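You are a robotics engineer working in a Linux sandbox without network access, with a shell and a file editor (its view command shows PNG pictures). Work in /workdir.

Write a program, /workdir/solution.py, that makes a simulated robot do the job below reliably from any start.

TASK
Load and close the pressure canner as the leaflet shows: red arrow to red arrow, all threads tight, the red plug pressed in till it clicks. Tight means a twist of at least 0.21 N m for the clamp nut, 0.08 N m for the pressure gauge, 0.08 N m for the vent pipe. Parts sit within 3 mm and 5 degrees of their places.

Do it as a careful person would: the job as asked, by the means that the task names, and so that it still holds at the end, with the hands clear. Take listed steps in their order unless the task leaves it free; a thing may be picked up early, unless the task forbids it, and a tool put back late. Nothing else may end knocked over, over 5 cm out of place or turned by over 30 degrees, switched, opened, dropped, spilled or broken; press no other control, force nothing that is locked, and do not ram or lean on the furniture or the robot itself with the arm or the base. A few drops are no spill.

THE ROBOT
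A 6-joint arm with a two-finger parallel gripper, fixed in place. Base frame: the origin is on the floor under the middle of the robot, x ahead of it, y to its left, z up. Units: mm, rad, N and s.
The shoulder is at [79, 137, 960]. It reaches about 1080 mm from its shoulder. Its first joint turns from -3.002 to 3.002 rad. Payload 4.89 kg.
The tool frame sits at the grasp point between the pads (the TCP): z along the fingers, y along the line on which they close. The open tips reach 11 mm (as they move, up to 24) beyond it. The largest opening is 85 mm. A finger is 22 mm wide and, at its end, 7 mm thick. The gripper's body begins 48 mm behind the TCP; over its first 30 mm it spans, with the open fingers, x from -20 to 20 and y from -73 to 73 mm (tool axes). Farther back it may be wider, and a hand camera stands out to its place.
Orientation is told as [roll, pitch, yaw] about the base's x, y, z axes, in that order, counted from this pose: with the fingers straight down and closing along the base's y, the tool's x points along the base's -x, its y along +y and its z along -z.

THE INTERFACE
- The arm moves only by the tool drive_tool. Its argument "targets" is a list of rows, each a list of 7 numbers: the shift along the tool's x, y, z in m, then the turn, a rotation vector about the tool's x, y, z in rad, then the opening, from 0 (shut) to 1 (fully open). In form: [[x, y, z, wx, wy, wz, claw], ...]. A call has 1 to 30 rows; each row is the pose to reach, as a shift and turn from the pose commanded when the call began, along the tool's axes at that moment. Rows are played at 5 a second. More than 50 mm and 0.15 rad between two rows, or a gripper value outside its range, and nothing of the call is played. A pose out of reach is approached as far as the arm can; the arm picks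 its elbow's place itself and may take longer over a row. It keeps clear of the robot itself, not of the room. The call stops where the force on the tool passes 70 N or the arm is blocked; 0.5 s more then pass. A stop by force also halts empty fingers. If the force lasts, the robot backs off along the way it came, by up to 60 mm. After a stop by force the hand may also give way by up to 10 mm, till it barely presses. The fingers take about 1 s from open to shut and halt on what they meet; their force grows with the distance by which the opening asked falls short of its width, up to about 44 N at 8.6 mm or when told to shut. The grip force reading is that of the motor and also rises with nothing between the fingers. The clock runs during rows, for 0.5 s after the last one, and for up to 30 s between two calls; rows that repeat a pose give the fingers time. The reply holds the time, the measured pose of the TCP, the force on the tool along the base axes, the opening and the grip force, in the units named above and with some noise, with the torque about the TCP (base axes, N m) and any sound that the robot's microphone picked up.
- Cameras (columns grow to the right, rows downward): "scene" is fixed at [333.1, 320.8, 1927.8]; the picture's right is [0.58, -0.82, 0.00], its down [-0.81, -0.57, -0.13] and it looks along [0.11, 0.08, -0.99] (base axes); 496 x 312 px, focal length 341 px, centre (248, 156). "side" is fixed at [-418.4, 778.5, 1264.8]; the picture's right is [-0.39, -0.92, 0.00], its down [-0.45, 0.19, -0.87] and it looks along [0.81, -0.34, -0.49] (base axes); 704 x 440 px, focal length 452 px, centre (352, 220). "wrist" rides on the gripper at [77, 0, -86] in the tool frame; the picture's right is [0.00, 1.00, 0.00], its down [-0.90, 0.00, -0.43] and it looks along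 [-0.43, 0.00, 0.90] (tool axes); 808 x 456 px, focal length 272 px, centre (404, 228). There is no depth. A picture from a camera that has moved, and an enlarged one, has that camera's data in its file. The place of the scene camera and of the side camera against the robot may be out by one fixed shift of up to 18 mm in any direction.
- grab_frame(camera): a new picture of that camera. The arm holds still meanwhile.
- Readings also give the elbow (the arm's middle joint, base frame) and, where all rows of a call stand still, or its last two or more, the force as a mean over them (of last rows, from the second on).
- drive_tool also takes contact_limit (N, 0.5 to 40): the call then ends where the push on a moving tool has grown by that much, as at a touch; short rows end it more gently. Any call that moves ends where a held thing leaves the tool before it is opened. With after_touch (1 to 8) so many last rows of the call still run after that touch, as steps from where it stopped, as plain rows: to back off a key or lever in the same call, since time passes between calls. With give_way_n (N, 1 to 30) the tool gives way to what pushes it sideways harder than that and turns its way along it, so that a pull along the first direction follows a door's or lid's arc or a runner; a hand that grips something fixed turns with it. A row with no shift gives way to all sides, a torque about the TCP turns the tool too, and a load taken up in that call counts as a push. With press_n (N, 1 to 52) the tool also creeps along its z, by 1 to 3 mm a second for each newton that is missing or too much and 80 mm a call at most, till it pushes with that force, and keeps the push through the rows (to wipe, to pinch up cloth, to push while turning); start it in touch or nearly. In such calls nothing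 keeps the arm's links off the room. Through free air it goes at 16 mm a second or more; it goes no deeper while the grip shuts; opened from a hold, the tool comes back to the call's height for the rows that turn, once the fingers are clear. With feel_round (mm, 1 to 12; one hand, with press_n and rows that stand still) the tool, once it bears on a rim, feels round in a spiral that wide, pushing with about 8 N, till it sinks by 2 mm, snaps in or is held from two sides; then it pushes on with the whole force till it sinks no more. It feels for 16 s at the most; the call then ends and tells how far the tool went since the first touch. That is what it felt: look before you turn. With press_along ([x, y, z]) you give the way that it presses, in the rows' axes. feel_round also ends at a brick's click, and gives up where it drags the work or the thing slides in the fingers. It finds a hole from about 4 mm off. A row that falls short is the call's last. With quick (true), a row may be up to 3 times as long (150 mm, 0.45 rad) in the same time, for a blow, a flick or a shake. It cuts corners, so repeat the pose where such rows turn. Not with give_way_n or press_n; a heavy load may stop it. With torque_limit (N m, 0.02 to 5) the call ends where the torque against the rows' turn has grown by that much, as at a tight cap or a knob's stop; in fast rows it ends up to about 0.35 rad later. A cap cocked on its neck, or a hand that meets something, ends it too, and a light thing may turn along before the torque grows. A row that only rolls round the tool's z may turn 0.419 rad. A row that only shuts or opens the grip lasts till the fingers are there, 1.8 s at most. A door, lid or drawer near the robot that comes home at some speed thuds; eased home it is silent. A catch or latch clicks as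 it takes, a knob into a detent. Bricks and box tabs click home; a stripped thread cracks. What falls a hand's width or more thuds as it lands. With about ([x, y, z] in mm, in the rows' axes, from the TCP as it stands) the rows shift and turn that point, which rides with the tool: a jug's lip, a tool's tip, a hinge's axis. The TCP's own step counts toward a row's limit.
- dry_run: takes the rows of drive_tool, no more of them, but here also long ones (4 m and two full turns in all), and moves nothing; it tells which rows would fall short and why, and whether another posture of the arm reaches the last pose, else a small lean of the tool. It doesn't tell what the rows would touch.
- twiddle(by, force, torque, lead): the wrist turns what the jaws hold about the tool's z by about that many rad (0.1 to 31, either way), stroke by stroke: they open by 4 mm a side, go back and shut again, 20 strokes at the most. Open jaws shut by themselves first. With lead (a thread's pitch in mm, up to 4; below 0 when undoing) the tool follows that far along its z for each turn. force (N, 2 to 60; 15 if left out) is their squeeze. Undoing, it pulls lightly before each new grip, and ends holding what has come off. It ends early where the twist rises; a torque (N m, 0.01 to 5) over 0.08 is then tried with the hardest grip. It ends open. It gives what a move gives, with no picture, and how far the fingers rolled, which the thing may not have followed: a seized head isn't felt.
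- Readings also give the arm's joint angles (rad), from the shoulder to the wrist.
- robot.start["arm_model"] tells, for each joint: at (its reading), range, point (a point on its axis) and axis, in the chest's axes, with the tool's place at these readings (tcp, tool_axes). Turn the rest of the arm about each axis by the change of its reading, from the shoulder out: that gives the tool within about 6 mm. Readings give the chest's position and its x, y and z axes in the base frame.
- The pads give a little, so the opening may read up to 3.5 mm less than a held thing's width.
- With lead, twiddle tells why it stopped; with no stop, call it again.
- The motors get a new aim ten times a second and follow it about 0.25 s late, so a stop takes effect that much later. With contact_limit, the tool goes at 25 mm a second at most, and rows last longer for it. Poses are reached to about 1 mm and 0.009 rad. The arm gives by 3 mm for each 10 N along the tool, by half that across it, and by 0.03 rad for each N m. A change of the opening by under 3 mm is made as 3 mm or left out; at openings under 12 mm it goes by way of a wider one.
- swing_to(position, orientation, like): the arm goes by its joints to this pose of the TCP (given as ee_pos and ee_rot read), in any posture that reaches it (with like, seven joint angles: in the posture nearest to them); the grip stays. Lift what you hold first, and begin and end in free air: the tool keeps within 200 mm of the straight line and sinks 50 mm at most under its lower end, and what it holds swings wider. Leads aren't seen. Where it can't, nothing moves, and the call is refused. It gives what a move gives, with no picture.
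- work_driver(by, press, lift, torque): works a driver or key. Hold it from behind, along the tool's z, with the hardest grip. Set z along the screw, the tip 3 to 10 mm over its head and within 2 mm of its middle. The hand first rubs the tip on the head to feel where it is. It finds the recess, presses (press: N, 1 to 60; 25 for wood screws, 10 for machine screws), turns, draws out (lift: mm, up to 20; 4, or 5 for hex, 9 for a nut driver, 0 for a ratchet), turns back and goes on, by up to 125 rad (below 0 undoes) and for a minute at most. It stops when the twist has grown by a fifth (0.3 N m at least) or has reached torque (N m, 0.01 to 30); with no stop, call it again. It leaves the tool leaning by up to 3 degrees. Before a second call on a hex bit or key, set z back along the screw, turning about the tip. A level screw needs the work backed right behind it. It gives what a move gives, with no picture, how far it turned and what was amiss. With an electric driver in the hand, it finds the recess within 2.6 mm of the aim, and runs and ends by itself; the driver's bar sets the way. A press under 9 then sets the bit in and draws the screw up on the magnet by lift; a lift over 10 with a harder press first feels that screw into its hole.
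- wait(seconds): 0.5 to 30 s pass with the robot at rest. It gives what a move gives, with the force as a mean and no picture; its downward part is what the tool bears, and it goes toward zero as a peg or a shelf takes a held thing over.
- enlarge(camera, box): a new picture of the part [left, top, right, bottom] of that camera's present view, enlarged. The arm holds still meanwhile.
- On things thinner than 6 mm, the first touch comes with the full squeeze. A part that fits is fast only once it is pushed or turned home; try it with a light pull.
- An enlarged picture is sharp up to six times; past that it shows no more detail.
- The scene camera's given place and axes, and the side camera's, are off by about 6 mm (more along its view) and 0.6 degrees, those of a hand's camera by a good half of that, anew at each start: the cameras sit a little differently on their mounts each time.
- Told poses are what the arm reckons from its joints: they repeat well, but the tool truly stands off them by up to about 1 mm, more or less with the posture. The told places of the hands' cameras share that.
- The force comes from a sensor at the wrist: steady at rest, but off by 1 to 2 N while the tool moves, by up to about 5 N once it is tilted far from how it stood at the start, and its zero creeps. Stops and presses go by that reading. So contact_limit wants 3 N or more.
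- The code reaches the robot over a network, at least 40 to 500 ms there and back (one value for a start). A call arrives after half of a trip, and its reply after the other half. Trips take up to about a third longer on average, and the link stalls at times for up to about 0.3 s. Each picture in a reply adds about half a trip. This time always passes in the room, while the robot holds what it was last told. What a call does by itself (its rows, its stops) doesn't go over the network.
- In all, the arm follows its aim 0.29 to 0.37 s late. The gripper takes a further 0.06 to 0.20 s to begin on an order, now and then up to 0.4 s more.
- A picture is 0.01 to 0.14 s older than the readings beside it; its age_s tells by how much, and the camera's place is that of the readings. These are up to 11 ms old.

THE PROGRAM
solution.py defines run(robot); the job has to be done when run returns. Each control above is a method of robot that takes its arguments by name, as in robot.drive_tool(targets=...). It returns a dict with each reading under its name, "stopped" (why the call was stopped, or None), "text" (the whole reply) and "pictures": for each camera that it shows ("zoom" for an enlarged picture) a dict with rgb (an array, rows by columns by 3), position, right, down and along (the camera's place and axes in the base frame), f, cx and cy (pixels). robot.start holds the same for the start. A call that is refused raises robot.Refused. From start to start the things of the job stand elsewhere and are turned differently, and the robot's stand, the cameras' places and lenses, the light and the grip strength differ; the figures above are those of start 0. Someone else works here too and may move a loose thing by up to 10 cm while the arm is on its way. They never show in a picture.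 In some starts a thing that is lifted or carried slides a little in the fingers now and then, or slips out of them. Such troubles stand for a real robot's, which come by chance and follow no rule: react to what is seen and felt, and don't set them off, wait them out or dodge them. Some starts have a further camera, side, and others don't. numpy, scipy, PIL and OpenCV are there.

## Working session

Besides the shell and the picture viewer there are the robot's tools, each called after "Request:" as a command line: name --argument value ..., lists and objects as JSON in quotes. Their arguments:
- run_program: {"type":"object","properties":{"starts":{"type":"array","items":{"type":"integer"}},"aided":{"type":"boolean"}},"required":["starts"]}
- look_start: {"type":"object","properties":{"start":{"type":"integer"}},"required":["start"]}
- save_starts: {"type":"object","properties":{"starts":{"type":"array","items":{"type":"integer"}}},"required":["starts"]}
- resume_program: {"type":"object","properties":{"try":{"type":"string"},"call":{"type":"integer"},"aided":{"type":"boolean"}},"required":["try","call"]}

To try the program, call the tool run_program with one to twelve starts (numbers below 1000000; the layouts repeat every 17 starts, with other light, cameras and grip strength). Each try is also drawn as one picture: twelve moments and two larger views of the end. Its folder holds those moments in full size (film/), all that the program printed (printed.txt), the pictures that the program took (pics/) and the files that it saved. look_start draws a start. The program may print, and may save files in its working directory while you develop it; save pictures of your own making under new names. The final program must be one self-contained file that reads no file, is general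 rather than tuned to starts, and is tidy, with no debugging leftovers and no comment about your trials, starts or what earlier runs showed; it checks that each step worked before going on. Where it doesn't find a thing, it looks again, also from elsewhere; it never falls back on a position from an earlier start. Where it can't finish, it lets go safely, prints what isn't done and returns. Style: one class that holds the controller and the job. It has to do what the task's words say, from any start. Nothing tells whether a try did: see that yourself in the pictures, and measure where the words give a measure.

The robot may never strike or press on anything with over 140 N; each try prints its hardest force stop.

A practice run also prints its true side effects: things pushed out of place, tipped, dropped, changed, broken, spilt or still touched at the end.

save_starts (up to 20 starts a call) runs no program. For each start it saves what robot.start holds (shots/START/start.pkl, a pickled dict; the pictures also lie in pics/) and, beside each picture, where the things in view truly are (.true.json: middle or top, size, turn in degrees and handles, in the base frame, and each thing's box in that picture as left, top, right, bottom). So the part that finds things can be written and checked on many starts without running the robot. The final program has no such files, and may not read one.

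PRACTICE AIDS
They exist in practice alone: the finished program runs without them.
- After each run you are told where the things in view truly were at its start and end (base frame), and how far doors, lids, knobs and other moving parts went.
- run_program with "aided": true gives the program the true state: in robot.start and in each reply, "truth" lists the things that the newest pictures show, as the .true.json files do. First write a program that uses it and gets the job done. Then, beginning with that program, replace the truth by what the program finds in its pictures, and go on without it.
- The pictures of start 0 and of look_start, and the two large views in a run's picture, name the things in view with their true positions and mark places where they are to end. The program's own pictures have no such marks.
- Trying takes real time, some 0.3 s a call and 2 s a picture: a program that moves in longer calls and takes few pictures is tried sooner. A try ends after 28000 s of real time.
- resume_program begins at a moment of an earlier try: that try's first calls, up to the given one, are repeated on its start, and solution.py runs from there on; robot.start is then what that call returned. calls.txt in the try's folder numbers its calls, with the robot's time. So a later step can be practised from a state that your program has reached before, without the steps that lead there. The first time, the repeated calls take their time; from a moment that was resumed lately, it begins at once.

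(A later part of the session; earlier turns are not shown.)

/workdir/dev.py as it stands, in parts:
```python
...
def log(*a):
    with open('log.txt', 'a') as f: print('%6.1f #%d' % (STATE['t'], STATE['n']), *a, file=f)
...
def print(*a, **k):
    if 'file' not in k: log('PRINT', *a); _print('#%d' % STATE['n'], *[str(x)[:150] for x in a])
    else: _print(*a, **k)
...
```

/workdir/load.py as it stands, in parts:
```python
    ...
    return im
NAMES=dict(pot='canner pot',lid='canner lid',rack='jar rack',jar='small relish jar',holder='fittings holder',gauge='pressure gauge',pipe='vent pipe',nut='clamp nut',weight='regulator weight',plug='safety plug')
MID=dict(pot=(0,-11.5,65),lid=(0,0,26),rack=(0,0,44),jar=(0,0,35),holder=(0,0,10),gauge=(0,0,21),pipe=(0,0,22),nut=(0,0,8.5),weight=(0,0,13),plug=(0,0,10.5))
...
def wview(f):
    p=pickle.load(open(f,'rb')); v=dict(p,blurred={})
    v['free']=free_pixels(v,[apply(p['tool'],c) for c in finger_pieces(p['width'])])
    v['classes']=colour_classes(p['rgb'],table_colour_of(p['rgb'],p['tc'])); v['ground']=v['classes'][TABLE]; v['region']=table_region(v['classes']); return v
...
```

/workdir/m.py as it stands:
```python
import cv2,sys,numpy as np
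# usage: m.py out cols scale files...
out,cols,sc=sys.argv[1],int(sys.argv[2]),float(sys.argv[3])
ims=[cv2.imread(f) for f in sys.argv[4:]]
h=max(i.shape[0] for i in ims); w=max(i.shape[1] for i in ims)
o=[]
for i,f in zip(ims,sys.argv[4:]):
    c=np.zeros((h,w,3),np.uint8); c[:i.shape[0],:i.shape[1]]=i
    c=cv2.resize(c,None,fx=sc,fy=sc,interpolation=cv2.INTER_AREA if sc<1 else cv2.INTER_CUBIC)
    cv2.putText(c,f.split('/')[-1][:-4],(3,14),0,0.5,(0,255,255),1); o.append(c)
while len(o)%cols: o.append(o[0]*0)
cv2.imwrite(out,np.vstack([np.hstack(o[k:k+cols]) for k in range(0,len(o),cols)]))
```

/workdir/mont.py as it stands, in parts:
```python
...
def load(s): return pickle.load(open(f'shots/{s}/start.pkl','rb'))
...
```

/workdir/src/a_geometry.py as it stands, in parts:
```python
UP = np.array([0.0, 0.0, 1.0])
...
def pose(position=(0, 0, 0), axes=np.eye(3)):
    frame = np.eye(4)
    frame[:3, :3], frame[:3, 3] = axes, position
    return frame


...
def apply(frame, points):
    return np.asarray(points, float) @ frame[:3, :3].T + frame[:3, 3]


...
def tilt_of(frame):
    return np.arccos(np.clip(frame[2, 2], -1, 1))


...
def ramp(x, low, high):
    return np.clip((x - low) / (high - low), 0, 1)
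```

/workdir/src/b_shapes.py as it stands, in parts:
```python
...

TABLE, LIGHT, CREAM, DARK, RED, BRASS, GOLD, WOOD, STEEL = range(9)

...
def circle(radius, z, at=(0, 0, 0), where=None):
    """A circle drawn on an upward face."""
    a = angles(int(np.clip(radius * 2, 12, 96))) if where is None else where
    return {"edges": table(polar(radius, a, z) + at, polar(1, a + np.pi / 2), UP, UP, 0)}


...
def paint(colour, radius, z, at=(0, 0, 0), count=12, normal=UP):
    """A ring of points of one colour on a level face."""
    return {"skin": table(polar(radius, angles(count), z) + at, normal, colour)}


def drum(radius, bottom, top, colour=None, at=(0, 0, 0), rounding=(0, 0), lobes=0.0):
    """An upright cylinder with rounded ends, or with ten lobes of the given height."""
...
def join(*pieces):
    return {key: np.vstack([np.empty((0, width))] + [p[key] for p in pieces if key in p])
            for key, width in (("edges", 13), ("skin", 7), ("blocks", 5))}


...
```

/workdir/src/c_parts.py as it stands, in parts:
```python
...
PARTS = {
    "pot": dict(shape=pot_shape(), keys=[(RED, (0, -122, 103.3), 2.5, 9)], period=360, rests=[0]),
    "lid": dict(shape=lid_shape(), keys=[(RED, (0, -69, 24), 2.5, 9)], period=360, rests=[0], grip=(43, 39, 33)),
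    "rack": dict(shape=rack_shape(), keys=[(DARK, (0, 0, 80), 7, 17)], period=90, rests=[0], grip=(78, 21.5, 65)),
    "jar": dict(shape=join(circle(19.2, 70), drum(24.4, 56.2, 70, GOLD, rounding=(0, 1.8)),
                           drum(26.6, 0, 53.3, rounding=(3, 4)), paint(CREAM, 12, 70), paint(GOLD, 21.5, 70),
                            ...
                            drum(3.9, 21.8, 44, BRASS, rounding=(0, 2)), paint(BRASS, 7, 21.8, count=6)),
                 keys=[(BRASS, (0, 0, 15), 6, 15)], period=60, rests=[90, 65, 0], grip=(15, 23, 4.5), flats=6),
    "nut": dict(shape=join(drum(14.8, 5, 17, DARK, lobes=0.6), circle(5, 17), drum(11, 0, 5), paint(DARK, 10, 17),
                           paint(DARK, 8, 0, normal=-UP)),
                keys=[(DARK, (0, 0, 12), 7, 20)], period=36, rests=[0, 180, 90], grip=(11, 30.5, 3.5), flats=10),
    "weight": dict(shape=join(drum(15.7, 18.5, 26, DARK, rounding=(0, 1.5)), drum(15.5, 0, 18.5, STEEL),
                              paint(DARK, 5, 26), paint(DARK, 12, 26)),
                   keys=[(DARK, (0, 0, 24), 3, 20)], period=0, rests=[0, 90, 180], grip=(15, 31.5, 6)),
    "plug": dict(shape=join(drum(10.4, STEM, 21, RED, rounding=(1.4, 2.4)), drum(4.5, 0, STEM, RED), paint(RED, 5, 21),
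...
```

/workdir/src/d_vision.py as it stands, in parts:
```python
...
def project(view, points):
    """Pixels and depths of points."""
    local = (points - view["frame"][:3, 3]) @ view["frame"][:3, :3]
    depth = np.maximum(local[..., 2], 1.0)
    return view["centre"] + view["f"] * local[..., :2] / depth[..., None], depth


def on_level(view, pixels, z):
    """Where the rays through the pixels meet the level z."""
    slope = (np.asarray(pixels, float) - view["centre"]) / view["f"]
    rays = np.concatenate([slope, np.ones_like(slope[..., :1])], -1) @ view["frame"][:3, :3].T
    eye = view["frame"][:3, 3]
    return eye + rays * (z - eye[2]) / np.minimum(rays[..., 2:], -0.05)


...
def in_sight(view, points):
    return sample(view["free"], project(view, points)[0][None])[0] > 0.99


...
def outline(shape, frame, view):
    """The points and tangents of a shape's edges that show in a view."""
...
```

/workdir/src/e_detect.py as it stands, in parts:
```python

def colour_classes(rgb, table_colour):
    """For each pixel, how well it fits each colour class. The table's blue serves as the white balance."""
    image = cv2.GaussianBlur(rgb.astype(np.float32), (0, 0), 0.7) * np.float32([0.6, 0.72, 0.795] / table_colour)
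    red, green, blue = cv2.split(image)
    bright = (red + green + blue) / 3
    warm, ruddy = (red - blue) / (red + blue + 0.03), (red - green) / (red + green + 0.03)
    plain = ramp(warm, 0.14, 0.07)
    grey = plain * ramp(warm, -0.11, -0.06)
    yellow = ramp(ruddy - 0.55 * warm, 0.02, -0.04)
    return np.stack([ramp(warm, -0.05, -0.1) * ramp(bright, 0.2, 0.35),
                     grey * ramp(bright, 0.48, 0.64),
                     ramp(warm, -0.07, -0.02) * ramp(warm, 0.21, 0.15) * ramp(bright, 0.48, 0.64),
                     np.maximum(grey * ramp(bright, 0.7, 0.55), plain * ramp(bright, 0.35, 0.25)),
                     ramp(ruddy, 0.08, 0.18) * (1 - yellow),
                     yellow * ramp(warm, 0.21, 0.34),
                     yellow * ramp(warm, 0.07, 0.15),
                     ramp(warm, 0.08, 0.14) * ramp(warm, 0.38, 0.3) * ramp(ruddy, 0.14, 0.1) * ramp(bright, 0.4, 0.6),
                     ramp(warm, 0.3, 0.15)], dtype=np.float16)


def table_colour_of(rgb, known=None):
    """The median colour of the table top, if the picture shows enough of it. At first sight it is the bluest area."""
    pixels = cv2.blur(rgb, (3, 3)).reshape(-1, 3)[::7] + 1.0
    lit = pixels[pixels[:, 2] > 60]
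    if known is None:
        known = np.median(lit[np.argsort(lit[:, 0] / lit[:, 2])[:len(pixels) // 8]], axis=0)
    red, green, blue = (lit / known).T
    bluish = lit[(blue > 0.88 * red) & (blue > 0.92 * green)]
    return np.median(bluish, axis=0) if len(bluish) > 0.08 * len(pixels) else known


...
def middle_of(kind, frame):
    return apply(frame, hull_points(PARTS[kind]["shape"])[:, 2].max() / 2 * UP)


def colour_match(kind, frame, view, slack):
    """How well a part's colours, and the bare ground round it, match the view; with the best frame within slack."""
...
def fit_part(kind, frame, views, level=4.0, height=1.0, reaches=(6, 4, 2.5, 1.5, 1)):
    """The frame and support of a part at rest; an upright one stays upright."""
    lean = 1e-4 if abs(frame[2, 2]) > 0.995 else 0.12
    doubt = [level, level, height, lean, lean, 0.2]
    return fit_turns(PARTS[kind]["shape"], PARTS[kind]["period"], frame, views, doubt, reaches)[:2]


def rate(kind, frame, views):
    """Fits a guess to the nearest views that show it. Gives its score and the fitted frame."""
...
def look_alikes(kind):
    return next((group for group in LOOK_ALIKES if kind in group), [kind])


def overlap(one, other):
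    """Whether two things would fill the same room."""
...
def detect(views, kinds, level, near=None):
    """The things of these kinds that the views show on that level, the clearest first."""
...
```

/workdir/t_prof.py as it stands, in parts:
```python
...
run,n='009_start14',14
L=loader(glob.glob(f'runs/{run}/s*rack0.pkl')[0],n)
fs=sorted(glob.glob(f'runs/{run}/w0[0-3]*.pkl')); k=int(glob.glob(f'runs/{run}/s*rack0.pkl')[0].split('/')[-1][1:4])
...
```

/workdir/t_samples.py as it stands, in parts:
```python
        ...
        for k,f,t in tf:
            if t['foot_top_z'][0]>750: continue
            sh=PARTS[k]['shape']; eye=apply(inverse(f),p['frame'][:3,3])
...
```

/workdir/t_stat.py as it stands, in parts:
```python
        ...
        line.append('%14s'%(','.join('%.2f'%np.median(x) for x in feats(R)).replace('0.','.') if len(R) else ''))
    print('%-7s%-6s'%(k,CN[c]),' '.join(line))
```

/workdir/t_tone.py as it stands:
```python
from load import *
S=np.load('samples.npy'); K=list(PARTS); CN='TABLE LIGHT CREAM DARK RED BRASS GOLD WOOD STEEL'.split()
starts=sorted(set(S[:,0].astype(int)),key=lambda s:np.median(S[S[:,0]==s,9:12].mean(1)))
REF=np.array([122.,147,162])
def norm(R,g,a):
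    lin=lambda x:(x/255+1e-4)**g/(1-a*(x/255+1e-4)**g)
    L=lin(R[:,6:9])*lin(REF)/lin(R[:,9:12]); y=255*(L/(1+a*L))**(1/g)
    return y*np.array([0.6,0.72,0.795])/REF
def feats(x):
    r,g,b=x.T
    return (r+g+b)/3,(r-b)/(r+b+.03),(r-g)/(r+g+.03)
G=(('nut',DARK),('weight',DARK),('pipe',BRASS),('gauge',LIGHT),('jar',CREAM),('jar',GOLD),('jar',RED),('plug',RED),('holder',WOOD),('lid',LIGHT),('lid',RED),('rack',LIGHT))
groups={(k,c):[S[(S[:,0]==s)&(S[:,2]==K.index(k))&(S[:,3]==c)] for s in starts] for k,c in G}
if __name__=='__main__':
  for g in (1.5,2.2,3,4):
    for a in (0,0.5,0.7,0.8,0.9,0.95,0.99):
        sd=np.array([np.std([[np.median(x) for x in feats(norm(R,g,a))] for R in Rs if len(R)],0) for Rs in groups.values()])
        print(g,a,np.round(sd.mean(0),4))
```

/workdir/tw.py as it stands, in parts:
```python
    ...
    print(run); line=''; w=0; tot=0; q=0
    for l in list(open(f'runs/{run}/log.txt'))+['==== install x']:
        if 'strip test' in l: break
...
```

```bash
cd /workdir && cat > t_tone2.py <<'EOF'
from t_tone import *
np.set_printoptions(precision=4)
for g,a in ((2.2,0),(2.2,0.8),(2.2,0.85),(2.2,0.9),(2,0.85),(3,0.9),(3,0.95)):
    sd=np.array([np.std([[np.median(x) for x in feats(norm(R,g,a))] for R in Rs if len(R)],0) for Rs in groups.values()])
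    print(g,a,sd.mean(0))
g,a=2.2,0.87
print('start        ',' '.join('%14d'%s for s in starts))
for (k,c),Rs in groups.items():
    print('%-7s%-6s'%(k,CN[c]),' '.join('%14s'%(','.join('%.2f'%np.median(x) for x in feats(norm(R,g,a))).replace('0.','.') if len(R) else '') for R in Rs))
np.set_printoptions(precision=2)
print('percentiles 3 10 25 50 75 90 97')
for (k,c),Rs in groups.items():
    R=np.vstack(Rs); R=R[R[:,5]<1.0]
    b,w,r=feats(norm(R,g,a)); q=[3,10,25,50,75,90,97]
    print('%-7s%-6s'%(k,CN[c]),len(R),'bright',np.percentile(b,q),'warm',np.percentile(w,q),'ruddy',np.percentile(r,q),'yel',np.percentile(r-0.55*w,q))
EOF
python t_tone2.py
```

```text
2.2 0 [0.0477 0.0376 0.0216]
2.2 0.8 [0.043  0.0225 0.0126]
2.2 0.85 [0.0432 0.0223 0.0125]
2.2 0.9 [0.0435 0.0226 0.0127]
2 0.85 [0.0434 0.0223 0.0126]
3 0.9 [0.0431 0.0229 0.0127]
3 0.95 [0.0436 0.0229 0.0127]
start                    213             11              9             24             10             13             40             27              0             28             20             22            219            114            118
nut    DARK    .35,-.02,-.01  .40,-.01,-.00    .37,.01,.00  .31,-.01,-.00   .35,.00,-.00    .36,.00,.00    .37,.00,.00  .30,-.01,-.00    .37,.02,.01    .41,.01,.00  .38,-.00,-.00  .33,-.01,-.01   .40,.01,-.00  .33,-.01,-.00    .26,.04,.03
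weight DARK    .42,-.01,-.01  .34,-.01,-.00    .41,.02,.01    .33,.01,.01   .27,.00,-.00    .36,.00,.00    .45,.01,.00  .40,-.00,-.00    .41,.02,.01    .38,.02,.01    .41,.00,.00  .30,-.05,-.02    .38,.02,.00   .45,.00,-.00    .24,.01,.02
pipe   BRASS     .36,.37,.06    .48,.32,.06    .35,.42,.08    .36,.34,.08    .34,.46,.09    .42,.44,.08    .38,.42,.07    .40,.37,.08    .36,.44,.09    .45,.39,.07    .37,.45,.09    .39,.27,.04    .43,.31,.06    .40,.27,.05    .33,.40,.09
gauge  LIGHT    1.01,.02,.01                  1.11,.02,.00   1.10,.03,.01  1.06,.01,-.00   1.09,.02,.01   1.10,.02,.01   1.06,.02,.01   1.15,.03,.01 1.01,-.00,-.00   1.07,.03,.01   1.01,.01,.01  1.08,.00,-.01   1.08,.01,.00   1.16,.02,.01
jar    CREAM     .91,.05,.01    .96,.06,.01    .95,.05,.01   1.13,.06,.02    .91,.05,.00    .96,.06,.01   1.00,.06,.01    .86,.06,.01    .98,.07,.01    .94,.05,.01    .97,.06,.02    .91,.04,.01   .97,.03,-.00    .95,.04,.00   1.02,.08,.01
jar    GOLD      .64,.22,.04    .71,.25,.05    .67,.26,.05    .86,.22,.05    .58,.25,.04    .70,.27,.05    .65,.25,.05    .59,.21,.04    .67,.28,.06    .67,.25,.05    .67,.24,.05    .61,.22,.04    .68,.25,.04    .64,.19,.03    .60,.28,.06
jar    RED       .32,.15,.20    .36,.21,.23    .32,.22,.22    .27,.25,.24    .28,.18,.24    .34,.20,.20    .30,.12,.17    .27,.20,.22    .32,.24,.23    .34,.16,.18    .29,.22,.24    .26,.19,.20    .32,.21,.22    .26,.25,.23    .23,.19,.20
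plug   RED       .48,.44,.41    .51,.44,.41    .45,.46,.43    .49,.46,.42    .47,.46,.42    .52,.45,.41    .49,.47,.43    .47,.45,.41    .48,.49,.45    .50,.46,.43    .48,.48,.44    .50,.43,.40    .47,.47,.42    .42,.45,.43    .45,.52,.48
holder WOOD      .81,.18,.06    .87,.18,.06    .84,.20,.06    .84,.20,.07    .76,.20,.06    .84,.19,.06    .85,.19,.06    .78,.21,.07    .88,.21,.07    .83,.19,.06    .84,.20,.07    .80,.20,.06    .82,.19,.05    .83,.21,.07    .90,.24,.08
lid    LIGHT     .93,.01,.00   1.00,.02,.01   .95,.01,-.00    .97,.02,.01  .94,-.00,-.01   1.04,.01,.00   1.02,.01,.00    .89,.01,.01   1.12,.02,.00   1.00,.01,.00    .94,.02,.01    .93,.00,.00 1.02,-.01,-.01  .92,-.01,-.01    .94,.02,.02
lid    RED       .60,.33,.30    .60,.34,.30    .59,.37,.33    .58,.42,.38    .56,.39,.35    .58,.37,.35    .60,.34,.32    .58,.31,.28    .60,.41,.38    .59,.34,.32    .60,.31,.28    .60,.28,.26    .64,.27,.24    .61,.28,.26    .60,.33,.31
rack   LIGHT     .79,.00,.00    .86,.01,.00  .83,-.00,-.00    .76,.02,.01  .79,-.02,-.01    .86,.00,.00    .92,.00,.00   .78,-.00,.00   .86,-.00,.00  .83,-.01,-.00   .80,-.00,.00  .85,-.00,-.00  .85,-.01,-.01  .80,-.01,-.00    .82,.00,.01
percentiles 3 10 25 50 75 90 97
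nut    DARK   8868 bright [0.11 0.14 0.23 0.36 0.45 0.5  0.56] warm [-0.23 -0.19 -0.07  0.    0.02  0.03  0.05] ruddy [-0.15 -0.12 -0.04 -0.    0.01  0.02  0.03] yel [-0.03 -0.02 -0.01 -0.    0.    0.01  0.01]
weight DARK   5292 bright [0.13 0.18 0.28 0.36 0.45 0.54 0.61] warm [-0.2  -0.12 -0.02  0.01  0.02  0.04  0.05] ruddy [-0.13 -0.07 -0.01  0.    0.01  0.02  0.03] yel [-0.02 -0.01 -0.   -0.    0.    0.01  0.02]
pipe   BRASS  3578 bright [0.14 0.19 0.26 0.36 0.56 0.73 0.92] warm [0.05 0.21 0.36 0.46 0.55 0.69 0.78] ruddy [-0.03  0.01  0.05  0.09  0.13  0.21  0.27] yel [-0.22 -0.2  -0.18 -0.16 -0.13 -0.08 -0.02]
gauge  LIGHT  2688 bright [0.76 0.9  1.03 1.09 1.13 1.17 1.22] warm [-0.01 -0.    0.01  0.02  0.02  0.03  0.03] ruddy [-0.01 -0.01 -0.    0.    0.01  0.01  0.02] yel [-0.01 -0.01 -0.01 -0.   -0.   -0.    0.  ]
jar    CREAM  7825 bright [0.72 0.8  0.9  1.01 1.13 1.18 1.21] warm [0.02 0.03 0.05 0.06 0.07 0.09 0.12] ruddy [-0.    0.    0.01  0.01  0.02  0.02  0.03] yel [-0.04 -0.03 -0.02 -0.02 -0.01 -0.01 -0.  ]
jar    GOLD   9973 bright [0.23 0.3  0.52 0.71 0.91 1.02 1.07] warm [0.08 0.16 0.2  0.25 0.3  0.36 0.44] ruddy [-0.02  0.01  0.04  0.05  0.07  0.09  0.17] yel [-0.14 -0.12 -0.1  -0.09 -0.07 -0.05 -0.01]
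jar    RED    1805 bright [0.12 0.17 0.22 0.3  0.37 0.45 0.54] warm [-0.19 -0.15 -0.05  0.25  0.43  0.52  0.63] ruddy [-0.11 -0.08  0.    0.24  0.38  0.45  0.54] yel [-0.01 -0.    0.02  0.1   0.15  0.18  0.2 ]
plug   RED    3949 bright [0.13 0.2  0.26 0.48 0.52 0.56 0.61] warm [0.06 0.32 0.44 0.48 0.51 0.55 0.59] ruddy [0.11 0.34 0.41 0.44 0.48 0.52 0.54] yel [0.08 0.14 0.16 0.18 0.2  0.22 0.23]
holder WOOD   4224 bright [0.46 0.7  0.77 0.83 0.89 0.94 1.  ] warm [0.14 0.16 0.18 0.2  0.23 0.25 0.28] ruddy [0.04 0.05 0.06 0.06 0.08 0.09 0.1 ] yel [-0.06 -0.05 -0.05 -0.05 -0.04 -0.04 -0.03]
lid    LIGHT  2569 bright [0.6  0.69 0.84 1.   1.08 1.14 1.19] warm [-0.02 -0.01  0.    0.01  0.02  0.03  0.04] ruddy [-0.02 -0.01 -0.    0.    0.01  0.01  0.02] yel [-0.01 -0.01 -0.   -0.   -0.    0.    0.  ]
lid    RED    861 bright [0.52 0.54 0.56 0.58 0.6  0.63 0.67] warm [0.14 0.29 0.32 0.37 0.44 0.47 0.52] ruddy [0.11 0.26 0.29 0.34 0.4  0.42 0.47] yel [0.05 0.1  0.12 0.14 0.16 0.17 0.18]
rack   LIGHT  4073 bright [0.38 0.53 0.69 0.84 1.06 1.18 1.23] warm [-0.06 -0.04 -0.02  0.01  0.02  0.04  0.06] ruddy [-0.02 -0.02 -0.01  0.    0.01  0.02  0.03] yel [-0.01 -0.01 -0.    0.    0.01  0.01  0.01]
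```

```bash
cd /workdir && cp -r src src_old && cat > t_eval.py <<'EOF'
# t_eval.py survey|close [half]  : detection against truth on saved views
from load import *
import sys,re
if os.environ.get('OLD'): exec(compile(''.join(open(f).read() for f in sorted(glob.glob('/workdir/src_old/*.py'))),'all','exec'))
KIND={v:k for k,v in NAMES.items()}
mode=sys.argv[1]
runs=[r for r in sorted(glob.glob('runs/0[1-9][0-9]_start*')) if glob.glob(r+'/s*rack0.pkl') and os.path.exists(r+'/log.txt')]
if len(sys.argv)>2: runs=runs[int(sys.argv[2])::2] if sys.argv[2] in '01' else [r for r in runs if any(r.endswith(x) for x in sys.argv[2:])]
num=lambda f:int(f.split('/w')[-1][:-4])
def judge(found,truth):
    out=[];used=set()
    for t in truth:
        k=KIND[t['name']]
        near=[(i,f) for i,f in enumerate(found) if np.linalg.norm(apply(f['frame'],MID[f['kind']])-t['centre'])<9 and f['kind'] in look_alikes(k)]
        if near:
            i,f=near[0]; used.add(i); bad=abs(np.degrees(tilt_of(f['frame']))-t['tilt'])>12
            out.append('%s%s%s %.2f'%(k[:4],'' if f['kind']==k else '=>'+f['kind'].upper(),'(TILT)' if bad else '',f['score']))
        else: out.append('%s MISSED'%k.upper())
    return out+['FALSE %s %.2f'%(f['kind'],f['score']) for i,f in enumerate(found) if i not in used]
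for run in runs:
    fs=sorted(glob.glob(run+'/w*.pkl'),key=num); snap=sorted(glob.glob(run+'/s*rack0.pkl'))[0]; L=pickle.load(open(snap,'rb'))
    if mode=='survey':
        first=int(snap.split('/s')[-1][:3]); vs=[wview(f) for f in fs if num(f)<=first]; vs=[v for v in vs[1:] if v['f']<330]
        truth={}
        for v in vs:
            v['frame']=v['frame']@L['mount']
            for t in v['truth']:
                if t['name'] in KIND and t['name']!='canner pot': truth[tuple(t['centre'])]=t
        pot=L['things'][0]; t0=time.time()
        found=[f for f in detect(vs,[k for k in PARTS if k!='pot'],L['table_z']) if not overlap(f,pot)]
        print(run[5:],'%.0fs'%(time.time()-t0),'; '.join(judge(found,sorted(truth.values(),key=lambda t:t['name']))).replace('0.','.'),flush=True)
    else:
        out=[];seen=set()
        for line in open(run+'/log.txt'):
            m=re.match(r' *[\d.]+ #(\d+) register',line)
            if not m or int(m[1]) in seen: continue
            pair=[f for f in fs if num(f)<=int(m[1])][-2:]; vs=[wview(f) for f in pair]
            if min(v['f'] for v in vs)<330 or num(pair[1])-num(pair[0])>7: continue
            c=on_level(vs[1],vs[1]['centre'],L['table_z']+15)
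            ts=[t for t in vs[1]['truth'] if t['name'] in KIND and np.hypot(*(c-t['centre'])[:2])<45 and t['name'] not in('canner pot','fittings holder') and t['foot_top_z'][0]<756 and np.hypot(*(L['things'][0]['frame'][:3,3]-t['centre'])[:2])>120]
            if not ts: continue
            t=min(ts,key=lambda t:np.hypot(*(c-t['centre'])[:2])); key=(t['name'],*np.round(np.array(t['centre'])/10))
            if key in seen: continue
            seen.add(key)
            found=[f for f in detect(vs,look_alikes(KIND[t['name']]),L['table_z'],c) if np.linalg.norm(middle_of(f['kind'],f['frame'])-t['centre'])<40]
            out+=judge(found,[t])
        print(run[5:],'; '.join(out).replace('0.','.'),flush=True)
EOF
python - <<'EOF'
s=open('/workdir/src/e_detect.py').read()
a=s.index('def colour_classes'); b=s.index('def table_colour_of')
s=s[:a]+'''def balanced(rgb, table_colour):
    """The picture as it would be if the table had its nominal colour. The cameras compress bright tones."""
    def light(tone):
        return tone ** 2 / (1 - 0.85 * tone ** 2)

    blurred = cv2.GaussianBlur(np.float32(rgb) / 255, (0, 0), 0.7)
    scene = light(blurred) * np.float32(light(TABLE_BLUE) / light(table_colour / 255))
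    return np.sqrt(scene / (1 + 0.85 * scene))


def colour_classes(rgb, table_colour):
    """For each pixel, how well it fits each colour class."""
    red, green, blue = cv2.split(1.25 * balanced(rgb, table_colour))
    bright = (red + green + blue) / 3
    warm, ruddy = (red - blue) / (red + blue + 0.03), (red - green) / (red + green + 0.03)
    yellow = (0.55 * warm - ruddy) * ramp(warm, 0.03, 0.1)
    plain = ramp(warm, 0.14, 0.07)
    grey = plain * ramp(warm, -0.11, -0.06)
    return np.stack([ramp(warm, -0.05, -0.1) * ramp(bright, 0.2, 0.35),
                     grey * ramp(bright, 0.48, 0.64),
                     ramp(warm, -0.07, -0.02) * ramp(warm, 0.19, 0.13) * ramp(bright, 0.48, 0.64),
                     np.maximum(grey * ramp(bright, 0.7, 0.55), plain * ramp(bright, 0.35, 0.25)),
                     ramp(ruddy, 0.08, 0.18) * ramp(yellow, 0.04, -0.02),
                     ramp(yellow, 0.05, 0.08),
                     ramp(yellow, 0.015, 0.05),
                     ramp(warm, 0.08, 0.14) * ramp(warm, 0.38, 0.3) * ramp(ruddy, 0.14, 0.1) * ramp(bright, 0.4, 0.6),
                     ramp(warm, 0.3, 0.15)], dtype=np.float16)


'''+s[b:]
s=s.replace('\n\ndef balanced','\n\nTABLE_BLUE = np.array([0.48, 0.576, 0.636])\n\n\ndef balanced',1)
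open('/workdir/src/e_detect.py','w').write(s)
s=open('/workdir/src/c_parts.py').read() if False else None
EOF
sed -i 's/keys=\[(BRASS, (0, 0, 15), 6, 15)\], period=60, rests=\[90, 65, 0\], grip=(15, 23, 4.5), flats=6),/keys=[(BRASS, (0, 0, 15), 5, 15), (GOLD, (0, 0, 15), 5, 15)], period=60, rests=[90, 65, 0],\n                 grip=(15, 23, 4.5), flats=6),/' src/c_parts.py; grep -n "GOLD, (0" src/*.py; head -8 src/e_detect.py
export OMP_NUM_THREADS=1 OPENBLAS_NUM_THREADS=1; (OLD=1 python t_eval.py survey > e_old.txt &  python t_eval.py survey > e_new.txt; wait); cat e_old.txt; echo; cat e_new.txt
```

```text
src/c_parts.py:66:                 keys=[(BRASS, (0, 0, 15), 5, 15), (GOLD, (0, 0, 15), 5, 15)], period=60, rests=[90, 65, 0],


TABLE_BLUE = np.array([0.48, 0.576, 0.636])


def balanced(rgb, table_colour):
    """The picture as it would be if the table had its nominal colour. The cameras compress bright tones."""
    def light(tone):
010_start0 27s lid .70; nut .83; nut .88; nut .90; nut .90; hold .66; rack .88; gaug .61; weig .93; plug .86; jar .69; jar .60; jar .50; jar .58; pipe .53
010_start10 33s lid .84; nut .91; nut .57; nut .91; nut .80; hold .39; rack .84; gaug .59; weig .71; plug .70; jar .59; jar .62; jar .64; jar .47; pipe .59
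010_start11 22s lid .82; nut=>WEIGHT .78; nut .83; nut .81; nut 1.00; hold .61; rack .86; gaug .49; weig .80; plug .97; jar .64; jar .55; jar .37; jar .55; pipe .70
010_start13 26s lid .82; nut .85; nut .82; nut .86; nut .89; hold .68; rack .80; gaug .66; weig .94; plug .85; jar .64; jar .58; jar .78; jar .62; pipe .39
010_start9 27s lid .76; nut .71; nut .92; nut .88; nut .85; hold .68; rack .87; gaug .55; weig .83; plug .94; jar .52; jar .53; jar .64; jar .52; pipe .49; FALSE gauge .27; FALSE pipe .20
012_start20 27s lid .82; nut .90; nut .84; nut .83; nut .82; hold .59; rack .83; gaug .73; weig .73; plug .83; jar .67; jar .55; jar .62; jar .58; pipe .50; FALSE gauge .22
012_start22 33s lid .82; NUT MISSED; nut .76; nut .73; nut .61; hold .70; rack .78; gaug .67; WEIGHT MISSED; plug .88; jar .35; jar .55; jar .32; jar .48; pipe .62; FALSE nut .34; FALSE weight .31
012_start24 26s LID MISSED; NUT MISSED; NUT MISSED; NUT MISSED; nut .37; hold .60; rack .71; gaug .62; weig .73; plug(TILT) .82; jar .47; jar .63; jar .50; jar .67; pipe .48; FALSE gauge .23
012_start27 31s lid .76; nut .76; nut=>WEIGHT(TILT) .23; nut .76; nut=>WEIGHT .64; hold .32; rack .67; gaug .55; WEIGHT MISSED; plug .66; jar .47; jar .31; jar .52; jar .37; pipe .35; FALSE weight .32
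012_start28 30s lid .81; nut .84; nut .86; nut .80; nut 1.00; hold .62; rack .83; gaug .49; weig .96; plug .93; jar .38; jar .52; jar .42; jar .53; pipe .61
012_start40 27s lid .82; nut .89; nut .90; nut .85; nut .64; hold .58; rack .80; gaug .65; weig .75; plug .94; jar .67; jar .49; jar .54; jar .53; pipe .56
015_start114 31s lid .63; nut .60; nut .74; nut .83; nut .64; hold .67; rack .71; gaug .57; weig .71; plug .87; jar .40; jar .54; jar .50; jar .50; pipe .49
015_start118 36s lid .42; NUT MISSED; NUT MISSED; nut .52; NUT MISSED; hold .48; rack .81; gaug .67; weig .94; plug .93; jar .23; jar .38; jar .61; jar .58; pipe .38
015_start213 31s lid .80; nut .76; nut .95; nut .82; nut .86; hold .69; rack .87; gaug .74; weig .84; plug .98; jar .53; jar .66; jar .67; jar .57; pipe .61; FALSE pipe .23; FALSE gauge .23
015_start219 34s lid .71; nut(TILT) .31; nut .81; nut .61; nut .76; hold .66; rack .82; gaug .65; weig .76; plug .83; jar .52; jar .43; jar .65; jar .51; pipe .49
015_start24 30s lid .71; nut .85; nut .84; nut .68; nut .80; hold .71; rack .72; gaug .63; weig .83; plug .60; jar .46; jar .58; jar .55; jar .63; pipe .52
015_start27 26s lid .76; nut .77; nut=>WEIGHT(TILT) .25; nut .77; nut=>WEIGHT .69; hold .33; rack .66; gaug .49; WEIGHT MISSED; plug .69; jar .45; jar .49; jar .54; jar .37; pipe .20; FALSE weight .29

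010_start0 27s lid .70; nut .83; nut .88; nut .90; nut .90; hold .66; rack .88; gaug .61; weig .93; plug .86; jar .69; jar .60; jar .50; jar .58; pipe .52
010_start10 35s lid .84; nut .91; nut .57; nut .91; nut .80; hold .39; rack .84; gaug .59; weig .71; plug .70; jar .59; jar .62; jar .64; jar .47; pipe .60
010_start11 24s lid .82; nut=>WEIGHT .78; nut .83; nut .81; nut 1.00; hold .61; rack .86; gaug .49; weig .80; plug .97; jar .64; jar .55; jar .37; jar .55; pipe .70
010_start13 25s lid .82; nut .85; nut .82; nut .86; nut .89; hold .68; rack .80; gaug .66; weig .94; plug .85; jar .64; jar .58; jar .78; jar .62; pipe .39
010_start9 32s lid .76; nut .71; nut .92; nut .88; nut .85; hold .68; rack .87; gaug .55; weig .83; plug .94; jar .52; jar .53; jar .64; jar .52; pipe .50; FALSE gauge .27; FALSE pipe .20
012_start20 29s lid .82; nut .90; nut .84; nut .83; nut .82; hold .59; rack .83; gaug .73; weig .73; plug .83; jar .67; jar .55; jar .62; jar .58; pipe .50; FALSE gauge .22
012_start22 31s lid .82; NUT MISSED; nut .76; nut .73; nut .61; hold .70; rack .78; gaug .67; WEIGHT MISSED; plug .88; jar .35; jar .55; jar .32; jar .48; pipe .62; FALSE nut .34; FALSE weight .31
012_start24 26s LID MISSED; NUT MISSED; NUT MISSED; NUT MISSED; nut .37; hold .60; rack .71; gaug .62; weig .73; plug(TILT) .82; jar .47; jar .63; jar .50; jar .67; pipe .50; FALSE gauge .23
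012_start27 37s lid .76; nut .76; nut=>WEIGHT(TILT) .23; nut .76; nut=>WEIGHT .64; hold .32; rack .67; gaug .55; WEIGHT MISSED; plug .66; jar .47; jar .31; jar .52; jar .37; pipe .35; FALSE weight .32
012_start28 26s lid .81; nut .84; nut .86; nut .80; nut 1.00; hold .62; rack .83; gaug .49; weig .96; plug .93; jar .38; jar .52; jar .42; jar .53; pipe .61
012_start40 35s lid .82; nut .89; nut .90; nut .85; nut .64; hold .58; rack .80; gaug .65; weig .75; plug .94; jar .67; jar .49; jar .54; jar .53; pipe .56
015_start114 33s lid .63; nut .60; nut .74; nut .83; nut .64; hold .67; rack .71; gaug .57; weig .71; plug .87; jar .40; jar .54; jar .50; jar .50; pipe .49
015_start118 37s lid .42; NUT MISSED; NUT MISSED; nut .52; NUT MISSED; hold .48; rack .81; gaug .67; weig .94; plug .93; jar .23; jar .38; jar .61; jar .58; pipe .38
015_start213 37s lid .80; nut .76; nut .95; nut .82; nut .86; hold .69; rack .87; gaug .74; weig .84; plug .98; jar .53; jar .66; jar .67; jar .57; pipe .61; FALSE pipe .23; FALSE gauge .23
015_start219 32s lid .71; nut(TILT) .31; nut .81; nut .61; nut .76; hold .66; rack .82; gaug .65; weig .76; plug .83; jar .52; jar .43; jar .65; jar .51; pipe .49
015_start24 24s lid .71; nut .85; nut .84; nut .68; nut .80; hold .71; rack .72; gaug .63; weig .83; plug .60; jar .46; jar .58; jar .55; jar .63; pipe .51
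015_start27 26s lid .76; nut .77; nut=>WEIGHT(TILT) .25; nut .77; nut=>WEIGHT .69; hold .33; rack .66; gaug .49; WEIGHT MISSED; plug .69; jar .45; jar .49; jar .54; jar .37; pipe .20; FALSE weight .29
```

```bash
cd /workdir && sed -i '/os.environ.get(.OLD/d' t_eval.py && cat > t_crop.py <<'EOF'
# t_crop.py run kinds : crops of each true thing in the survey views, with class maps
from load import *
import sys
run='runs/'+sys.argv[1]; num=lambda f:int(f.split('/w')[-1][:-4])
fs=sorted(glob.glob(run+'/w*.pkl'),key=num); snap=sorted(glob.glob(run+'/s*rack0.pkl'))[0]; L=pickle.load(open(snap,'rb'))
first=int(snap.split('/s')[-1][:3]); vs=[wview(f) for f in fs if num(f)<=first]; vs=[v for v in vs[1:] if v['f']<330]
truth={}
print(L['mount'],L['table_z'],[table_colour_of(v['rgb']) for v in vs])
for v in vs:
    v['frame']=v['frame']@L['mount']
    for t in v['truth']:
        if t['name'] in [NAMES[k] for k in sys.argv[2:]]: truth[tuple(t['centre'])]=t
rows=[]
for c,t in truth.items():
    c=np.array(c); k=[k for k in NAMES if NAMES[k]==t['name']][0]
    ws=sorted([v for v in vs if in_sight(v,c[None])[0]],key=lambda v:np.linalg.norm(v['frame'][:3,3]-c))[:3]
    row=[]
    f=pose(c-MID[k]); 
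    for v in ws:
        u=project(v,c)[0]; cl=v['classes'].astype(np.float32)
        M=np.array([[4,0,90-4*u[0]],[0,4,90-4*u[1]]])
        im=cv2.warpAffine(v['rgb'][:,:,::-1],M,(180,180),flags=cv2.INTER_CUBIC)
        for p in project(v,outline(PARTS[k]['shape'],f,v)[0])[0][::2]: cv2.circle(im,tuple(np.int32(M@[*p,1])),1,(255,0,255))
        row+=[im,cv2.warpAffine(np.uint8(255*np.dstack([cl[TABLE],cl[LIGHT],cl[DARK]])),M,(180,180))]
    print(k,c,'rate %.2f'%rate(k,f,vs)[0],'col',[round(float(colour_match(k,f,v,4)[0]),2) for v in ws],'sup %.2f'%fit_part(k,f,ws,height=1.5)[1])
    rows.append(np.hstack(row+[np.zeros((180,180,3),np.uint8)]*(6-len(row))))
cv2.imwrite('v/%s.png'%sys.argv[1],np.vstack(rows))
EOF
python t_crop.py 015_start118 nut weight; python t_crop.py 015_start27 nut weight; python m.py v/m.png 2 0.85 v/015_start118.png v/015_start27.png
```

```text
[[ 1.    0.01  0.01 -2.29]
 [-0.01  1.    0.    3.02]
 [-0.01 -0.    1.    2.08]
 [ 0.    0.    0.    1.  ]] 733.1789399370455 [array([160., 190., 198.]), array([174., 203., 210.]), array([214., 247., 252.]), array([200., 232., 238.]), array([206., 235., 240.]), array([151., 181., 190.]), array([143., 172., 180.])]
weight [440. 164. 748.] rate 0.94 col [1.0] sup 0.95
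nut [192. 489. 743.] rate 0.00 col [0.1] sup 0.71
nut [106. 583. 743.] rate 0.01 col [0.09] sup 0.93
nut [376. 634. 743.] rate 0.48 col [0.53, 0.26, 0.92] sup 0.86
nut [ 12. 614. 743.] rate 0.02 col [0.17] sup 0.96
[[ 1.   -0.    0.   -0.38]
 [ 0.    1.    0.   -6.2 ]
 [-0.   -0.    1.    2.1 ]
 [ 0.    0.    0.    1.  ]] 732.6326669287636 [array([138., 160., 166.]), array([147., 169., 175.]), array([138., 158., 162.]), array([140., 160., 166.]), array([118., 142., 152.]), array([130., 152., 159.])]
weight [733. 626. 748.] rate 0.44 col [0.7, 0.62, 0.07] sup 0.77
nut [291. 653. 743.] rate 0.78 col [0.98, 0.91, 0.92] sup 0.92
nut [454. 411. 743.] rate 0.23 col [0.36, 0.51] sup 0.68
nut [227. 709. 743.] rate 0.80 col [0.96, 0.89, 0.93] sup 0.88
nut [338. 528. 743.] rate 0.68 col [0.84, 0.97] sup 0.90
```

View /workdir/v/m.png

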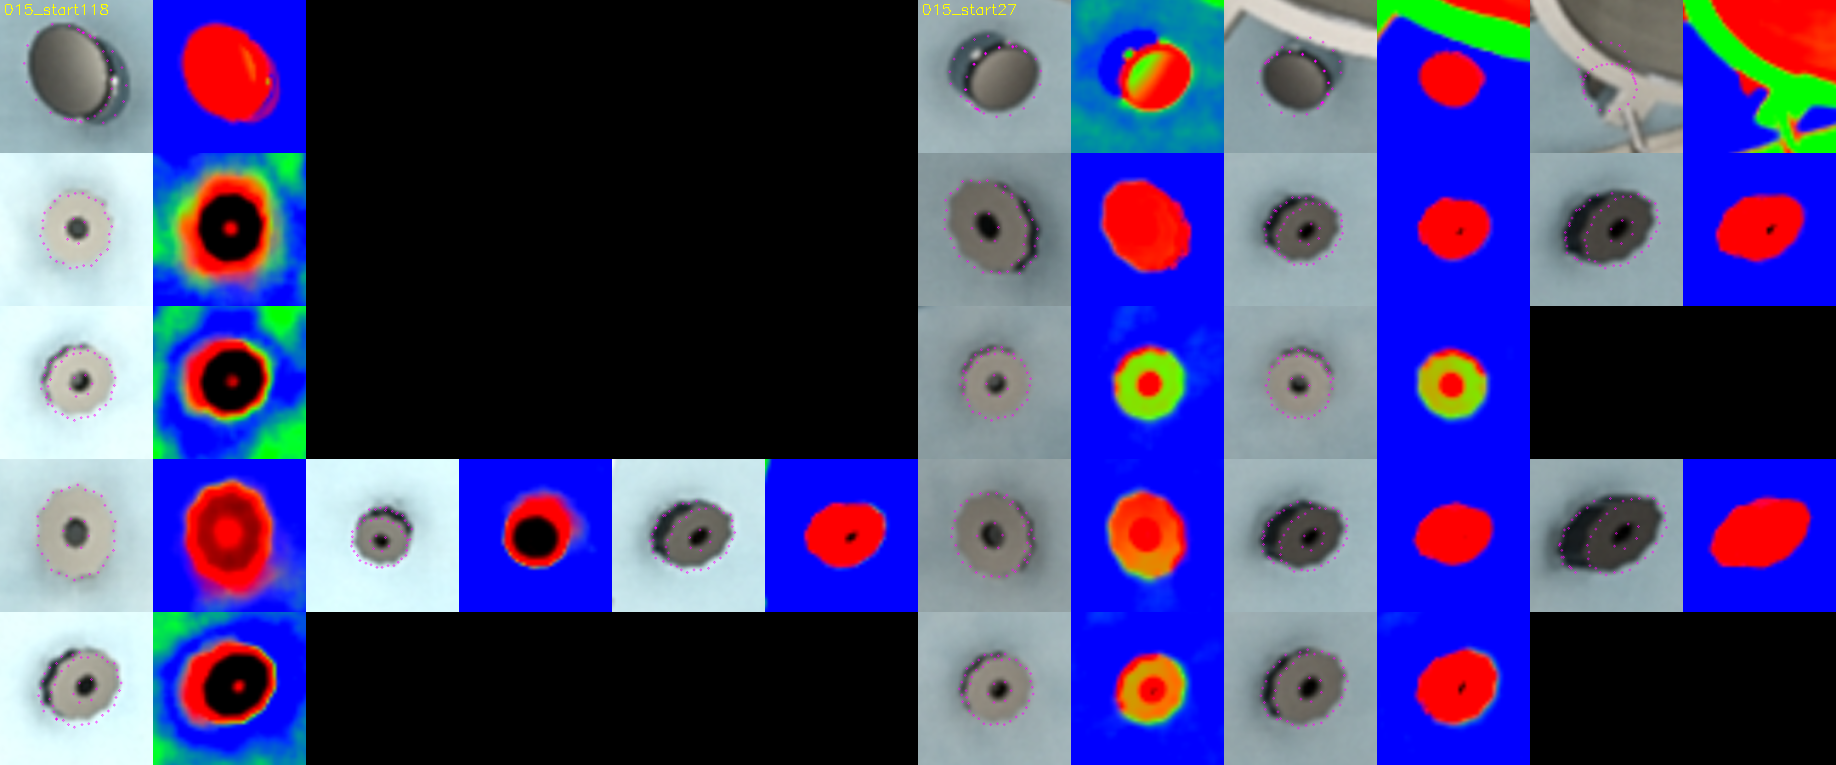

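```bash
cd /workdir && python - <<'EOF'
import re
def sub(path,a,b,n=1):
    s=open(path).read(); assert s.count(a)>=1,(path,a); open(path,'w').write(s.replace(a,b) if n==0 else s.replace(a,b,n))
e='/workdir/src/e_detect.py'
sub(e,'''    """The picture as it would be if the table had its nominal colour. The cameras compress bright tones."""
    def light(tone):
        return tone ** 2 / (1 - 0.85 * tone ** 2)

    blurred = cv2.GaussianBlur(np.float32(rgb) / 255, (0, 0), 0.7)
    scene = light(blurred) * np.float32(light(TABLE_BLUE) / light(table_colour / 255))
''','''    """The picture as it would be if the table had its nominal colour. The cameras compress bright tones."""
    def light(tone):
        return tone ** 2 / (1 - 0.85 * tone ** 2)

    white = float(max(255, table_colour.max() / 0.745))
    blurred = cv2.GaussianBlur(np.float32(rgb) / white, (0, 0), 0.7)
    scene = light(blurred) * np.float32(light(TABLE_BLUE) / light(table_colour / white))
''')
sub(e,'''    grey = plain * ramp(warm, -0.11, -0.06)
''','''    grey, black = plain * ramp(warm, -0.11, -0.06), plain * ramp(bright, 0.35, 0.25)
''')
sub(e,'''                     np.maximum(grey * ramp(bright, 0.7, 0.55), plain * ramp(bright, 0.35, 0.25)),
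''','''                     np.maximum(black, grey * ramp(bright, 0.7, 0.55)),
                     np.maximum(black, grey * ramp(bright, 0.85, 0.7)),
''')
c='/workdir/src/c_parts.py'
b='/workdir/src/b_shapes.py'
sub(b,'TABLE, LIGHT, CREAM, DARK, RED, BRASS, GOLD, WOOD, STEEL = range(9)','TABLE, LIGHT, CREAM, DARK, GREY, RED, BRASS, GOLD, WOOD, STEEL = range(10)')
sub(c,'''circle(5, 17), drum(11, 0, 5), paint(DARK, 10, 17),
                           paint(DARK, 8, 0, normal=-UP)),
                keys=[(DARK, (0, 0, 12), 7, 20)], period=36, rests=[0, 180, 90], grip=(11, 30.5, 3.5), flats=10),''','''circle(5, 17), drum(11, 0, 5), paint(GREY, 10, 17),
                           paint(GREY, 8, 0, normal=-UP)),
                keys=[(DARK, (0, 0, 12), 7, 20), (GREY, (0, 0, 12), 7, 20)], period=36, rests=[0, 180, 90],
                grip=(11, 30.5, 3.5), flats=10),''')
sub(c,'''paint(DARK, 5, 26), paint(DARK, 12, 26)),
                   keys=[(DARK, (0, 0, 24), 3, 20)], period=0, rests=[0, 90, 180], grip=(15, 31.5, 6)),''','''paint(GREY, 5, 26), paint(GREY, 12, 26)),
                   keys=[(DARK, (0, 0, 24), 3, 20), (GREY, (0, 0, 24), 7, 20)], period=0, rests=[0, 90, 180],
                   grip=(15, 31.5, 6)),''')
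EOF
export OMP_NUM_THREADS=1 OPENBLAS_NUM_THREADS=1; (python t_eval.py survey 0 > e0.txt &  python t_eval.py survey 1 > e1.txt; wait); sort e0.txt e1.txt
```

```text
010_start0 36s lid .70; nut .83; nut .88; nut .90; nut .90; hold .66; rack .88; gaug .61; weig .93; plug .86; jar .69; jar .60; jar .50; jar .58; pipe .52
010_start10 47s lid .84; nut .91; nut .78; nut .91; nut .90; hold .39; rack .84; gaug .59; weig .80; plug .70; jar .59; jar .62; jar .64; jar .47; pipe .60
010_start11 29s lid .82; nut=>WEIGHT .78; nut .83; nut .81; nut 1.00; hold .61; rack .86; gaug .49; weig .80; plug .97; jar .64; jar .55; jar .37; jar .55; pipe .70
010_start13 33s lid .82; nut .85; nut .82; nut .86; nut .89; hold .68; rack .80; gaug .66; weig .94; plug .85; jar .64; jar .58; jar .78; jar .62; pipe .39
010_start9 38s lid .76; nut .71; nut .92; nut .88; nut .85; hold .68; rack .87; gaug .55; weig .83; plug .94; jar .52; jar .53; jar .64; jar .52; pipe .50; FALSE gauge .27; FALSE pipe .20
012_start20 38s lid .82; nut .90; nut .84; nut .83; nut .82; hold .59; rack .83; gaug .73; weig .88; plug .83; jar .67; jar .55; jar .62; jar .58; pipe .50; FALSE gauge .22
012_start22 37s lid .80; nut .76; nut .83; nut .88; nut .60; hold .72; rack .78; gaug .67; weig .48; plug .87; jar .35; jar .56; jar .32; jar .49; pipe .61; FALSE nut .35
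012_start24 28s LID MISSED; NUT MISSED; NUT MISSED; NUT MISSED; nut .37; hold .60; rack .71; gaug .62; weig .73; plug(TILT) .82; jar .47; jar .63; jar .50; jar .67; pipe .50; FALSE gauge .23
012_start27 42s lid .76; nut .76; nut .65; nut .80; nut .78; hold .32; rack .67; gaug .55; weig .58; plug .66; jar .47; jar .31; jar .52; jar .37; pipe .35
012_start28 41s lid .81; nut .85; nut .87; nut .80; nut 1.00; hold .62; rack .83; gaug .49; weig .96; plug .93; jar .38; jar .52; jar .42; jar .53; pipe .61
012_start40 46s lid .82; nut .89; nut .90; nut .85; nut .81; hold .58; rack .80; gaug .65; weig .84; plug .94; jar .67; jar .49; jar .54; jar .53; pipe .56
015_start114 43s lid .60; nut .66; nut .73; nut .83; nut .71; hold .67; rack .71; gaug .57; weig .78; plug .87; jar .38; jar .54; jar .48; jar .51; pipe .50
015_start118 44s lid .65; nut .71; nut .80; nut .80; nut .77; hold .53; rack .81; gaug .67; weig .93; plug .92; jar .25; jar .38; jar .61; jar .58; pipe .42
015_start213 46s lid .80; nut .76; nut .95; nut .82; nut .86; hold .69; rack .87; gaug .74; weig .84; plug .98; jar .53; jar .66; jar .67; jar .57; pipe .61; FALSE pipe .23; FALSE gauge .23
015_start219 38s lid .65; nut=>WEIGHT .67; nut .78; nut .75; nut .73; hold .63; rack .82; gaug .65; weig .79; plug .80; jar .51; jar .38; jar .35; jar .44; pipe .42
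015_start24 42s lid .71; nut .85; nut .84; nut .68; nut .83; hold .71; rack .72; gaug .63; weig .91; plug .60; jar .46; jar .58; jar .55; jar .63; pipe .51
015_start27 47s lid .76; nut .77; nut .64; nut .78; nut .76; hold .33; rack .66; gaug .49; WEIGHT MISSED; plug .69; jar .45; jar .49; jar .54; jar .37; pipe .20; FALSE weight .33
```

```bash
cd /workdir && export OMP_NUM_THREADS=1 OPENBLAS_NUM_THREADS=1; (python t_eval.py close 0 > e0.txt &  python t_eval.py close 1 > e1.txt; wait); sort e0.txt e1.txt
```

```text
010_start0 jar .76; nut .81; nut .89; nut .88; nut .91; PIPE MISSED; FALSE pipe .34; gaug .60; plug 1.00; weig .74
010_start10 nut .96; nut .91; nut .93; nut .93; pipe .89
010_start11 nut .80; nut .88; nut .85
010_start13 nut .92; nut .85; nut .91; nut .88; plug .98; weig .79
010_start9 nut .86; nut .89; nut .86; nut .77; pipe .83; plug .99; weig .77
012_start20 nut .91; nut .91; nut .95; nut .95; plug 1.00; gaug .72; weig .85
012_start22 weig .77; jar .43; FALSE gauge .30; nut .85; nut .89; nut .90; nut .85; gaug .73; PIPE MISSED; FALSE pipe .37; pipe .53; plug 1.00
012_start24 plug .99
012_start27 jar .68; jar .70; jar .72; nut .81; nut .84; nut .82; nut .85
012_start28 nut .86; nut .89; nut .89; nut .89; pipe .81; pipe .83; gaug .72; plug 1.00; weig .79
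012_start40 weig .91; nut .88; nut .91; nut .91; nut .88; gaug .65; pipe .86; plug .99
015_start114 nut .80; weig .85; nut .83; nut .87; nut .80; pipe .82
015_start118 nut .90; nut .92; nut .88; weig .82; nut .84; pipe .85; plug 1.00
015_start213 nut .91; nut .91; nut .92; nut .94; pipe .91; pipe .78; gaug .53; plug 1.00; weig .83
015_start219 nut .84; nut .86; nut .85; weig .82; nut .89
015_start24 plug .94; jar .43; nut .87; nut .92; nut .95; nut .89; pipe .83; pipe .84; weig .87
015_start27 jar .68; jar .66; jar .71; nut .81; nut .84; nut .82; nut .82; pipe .78; pipe .77; plug .93; weig .87
```

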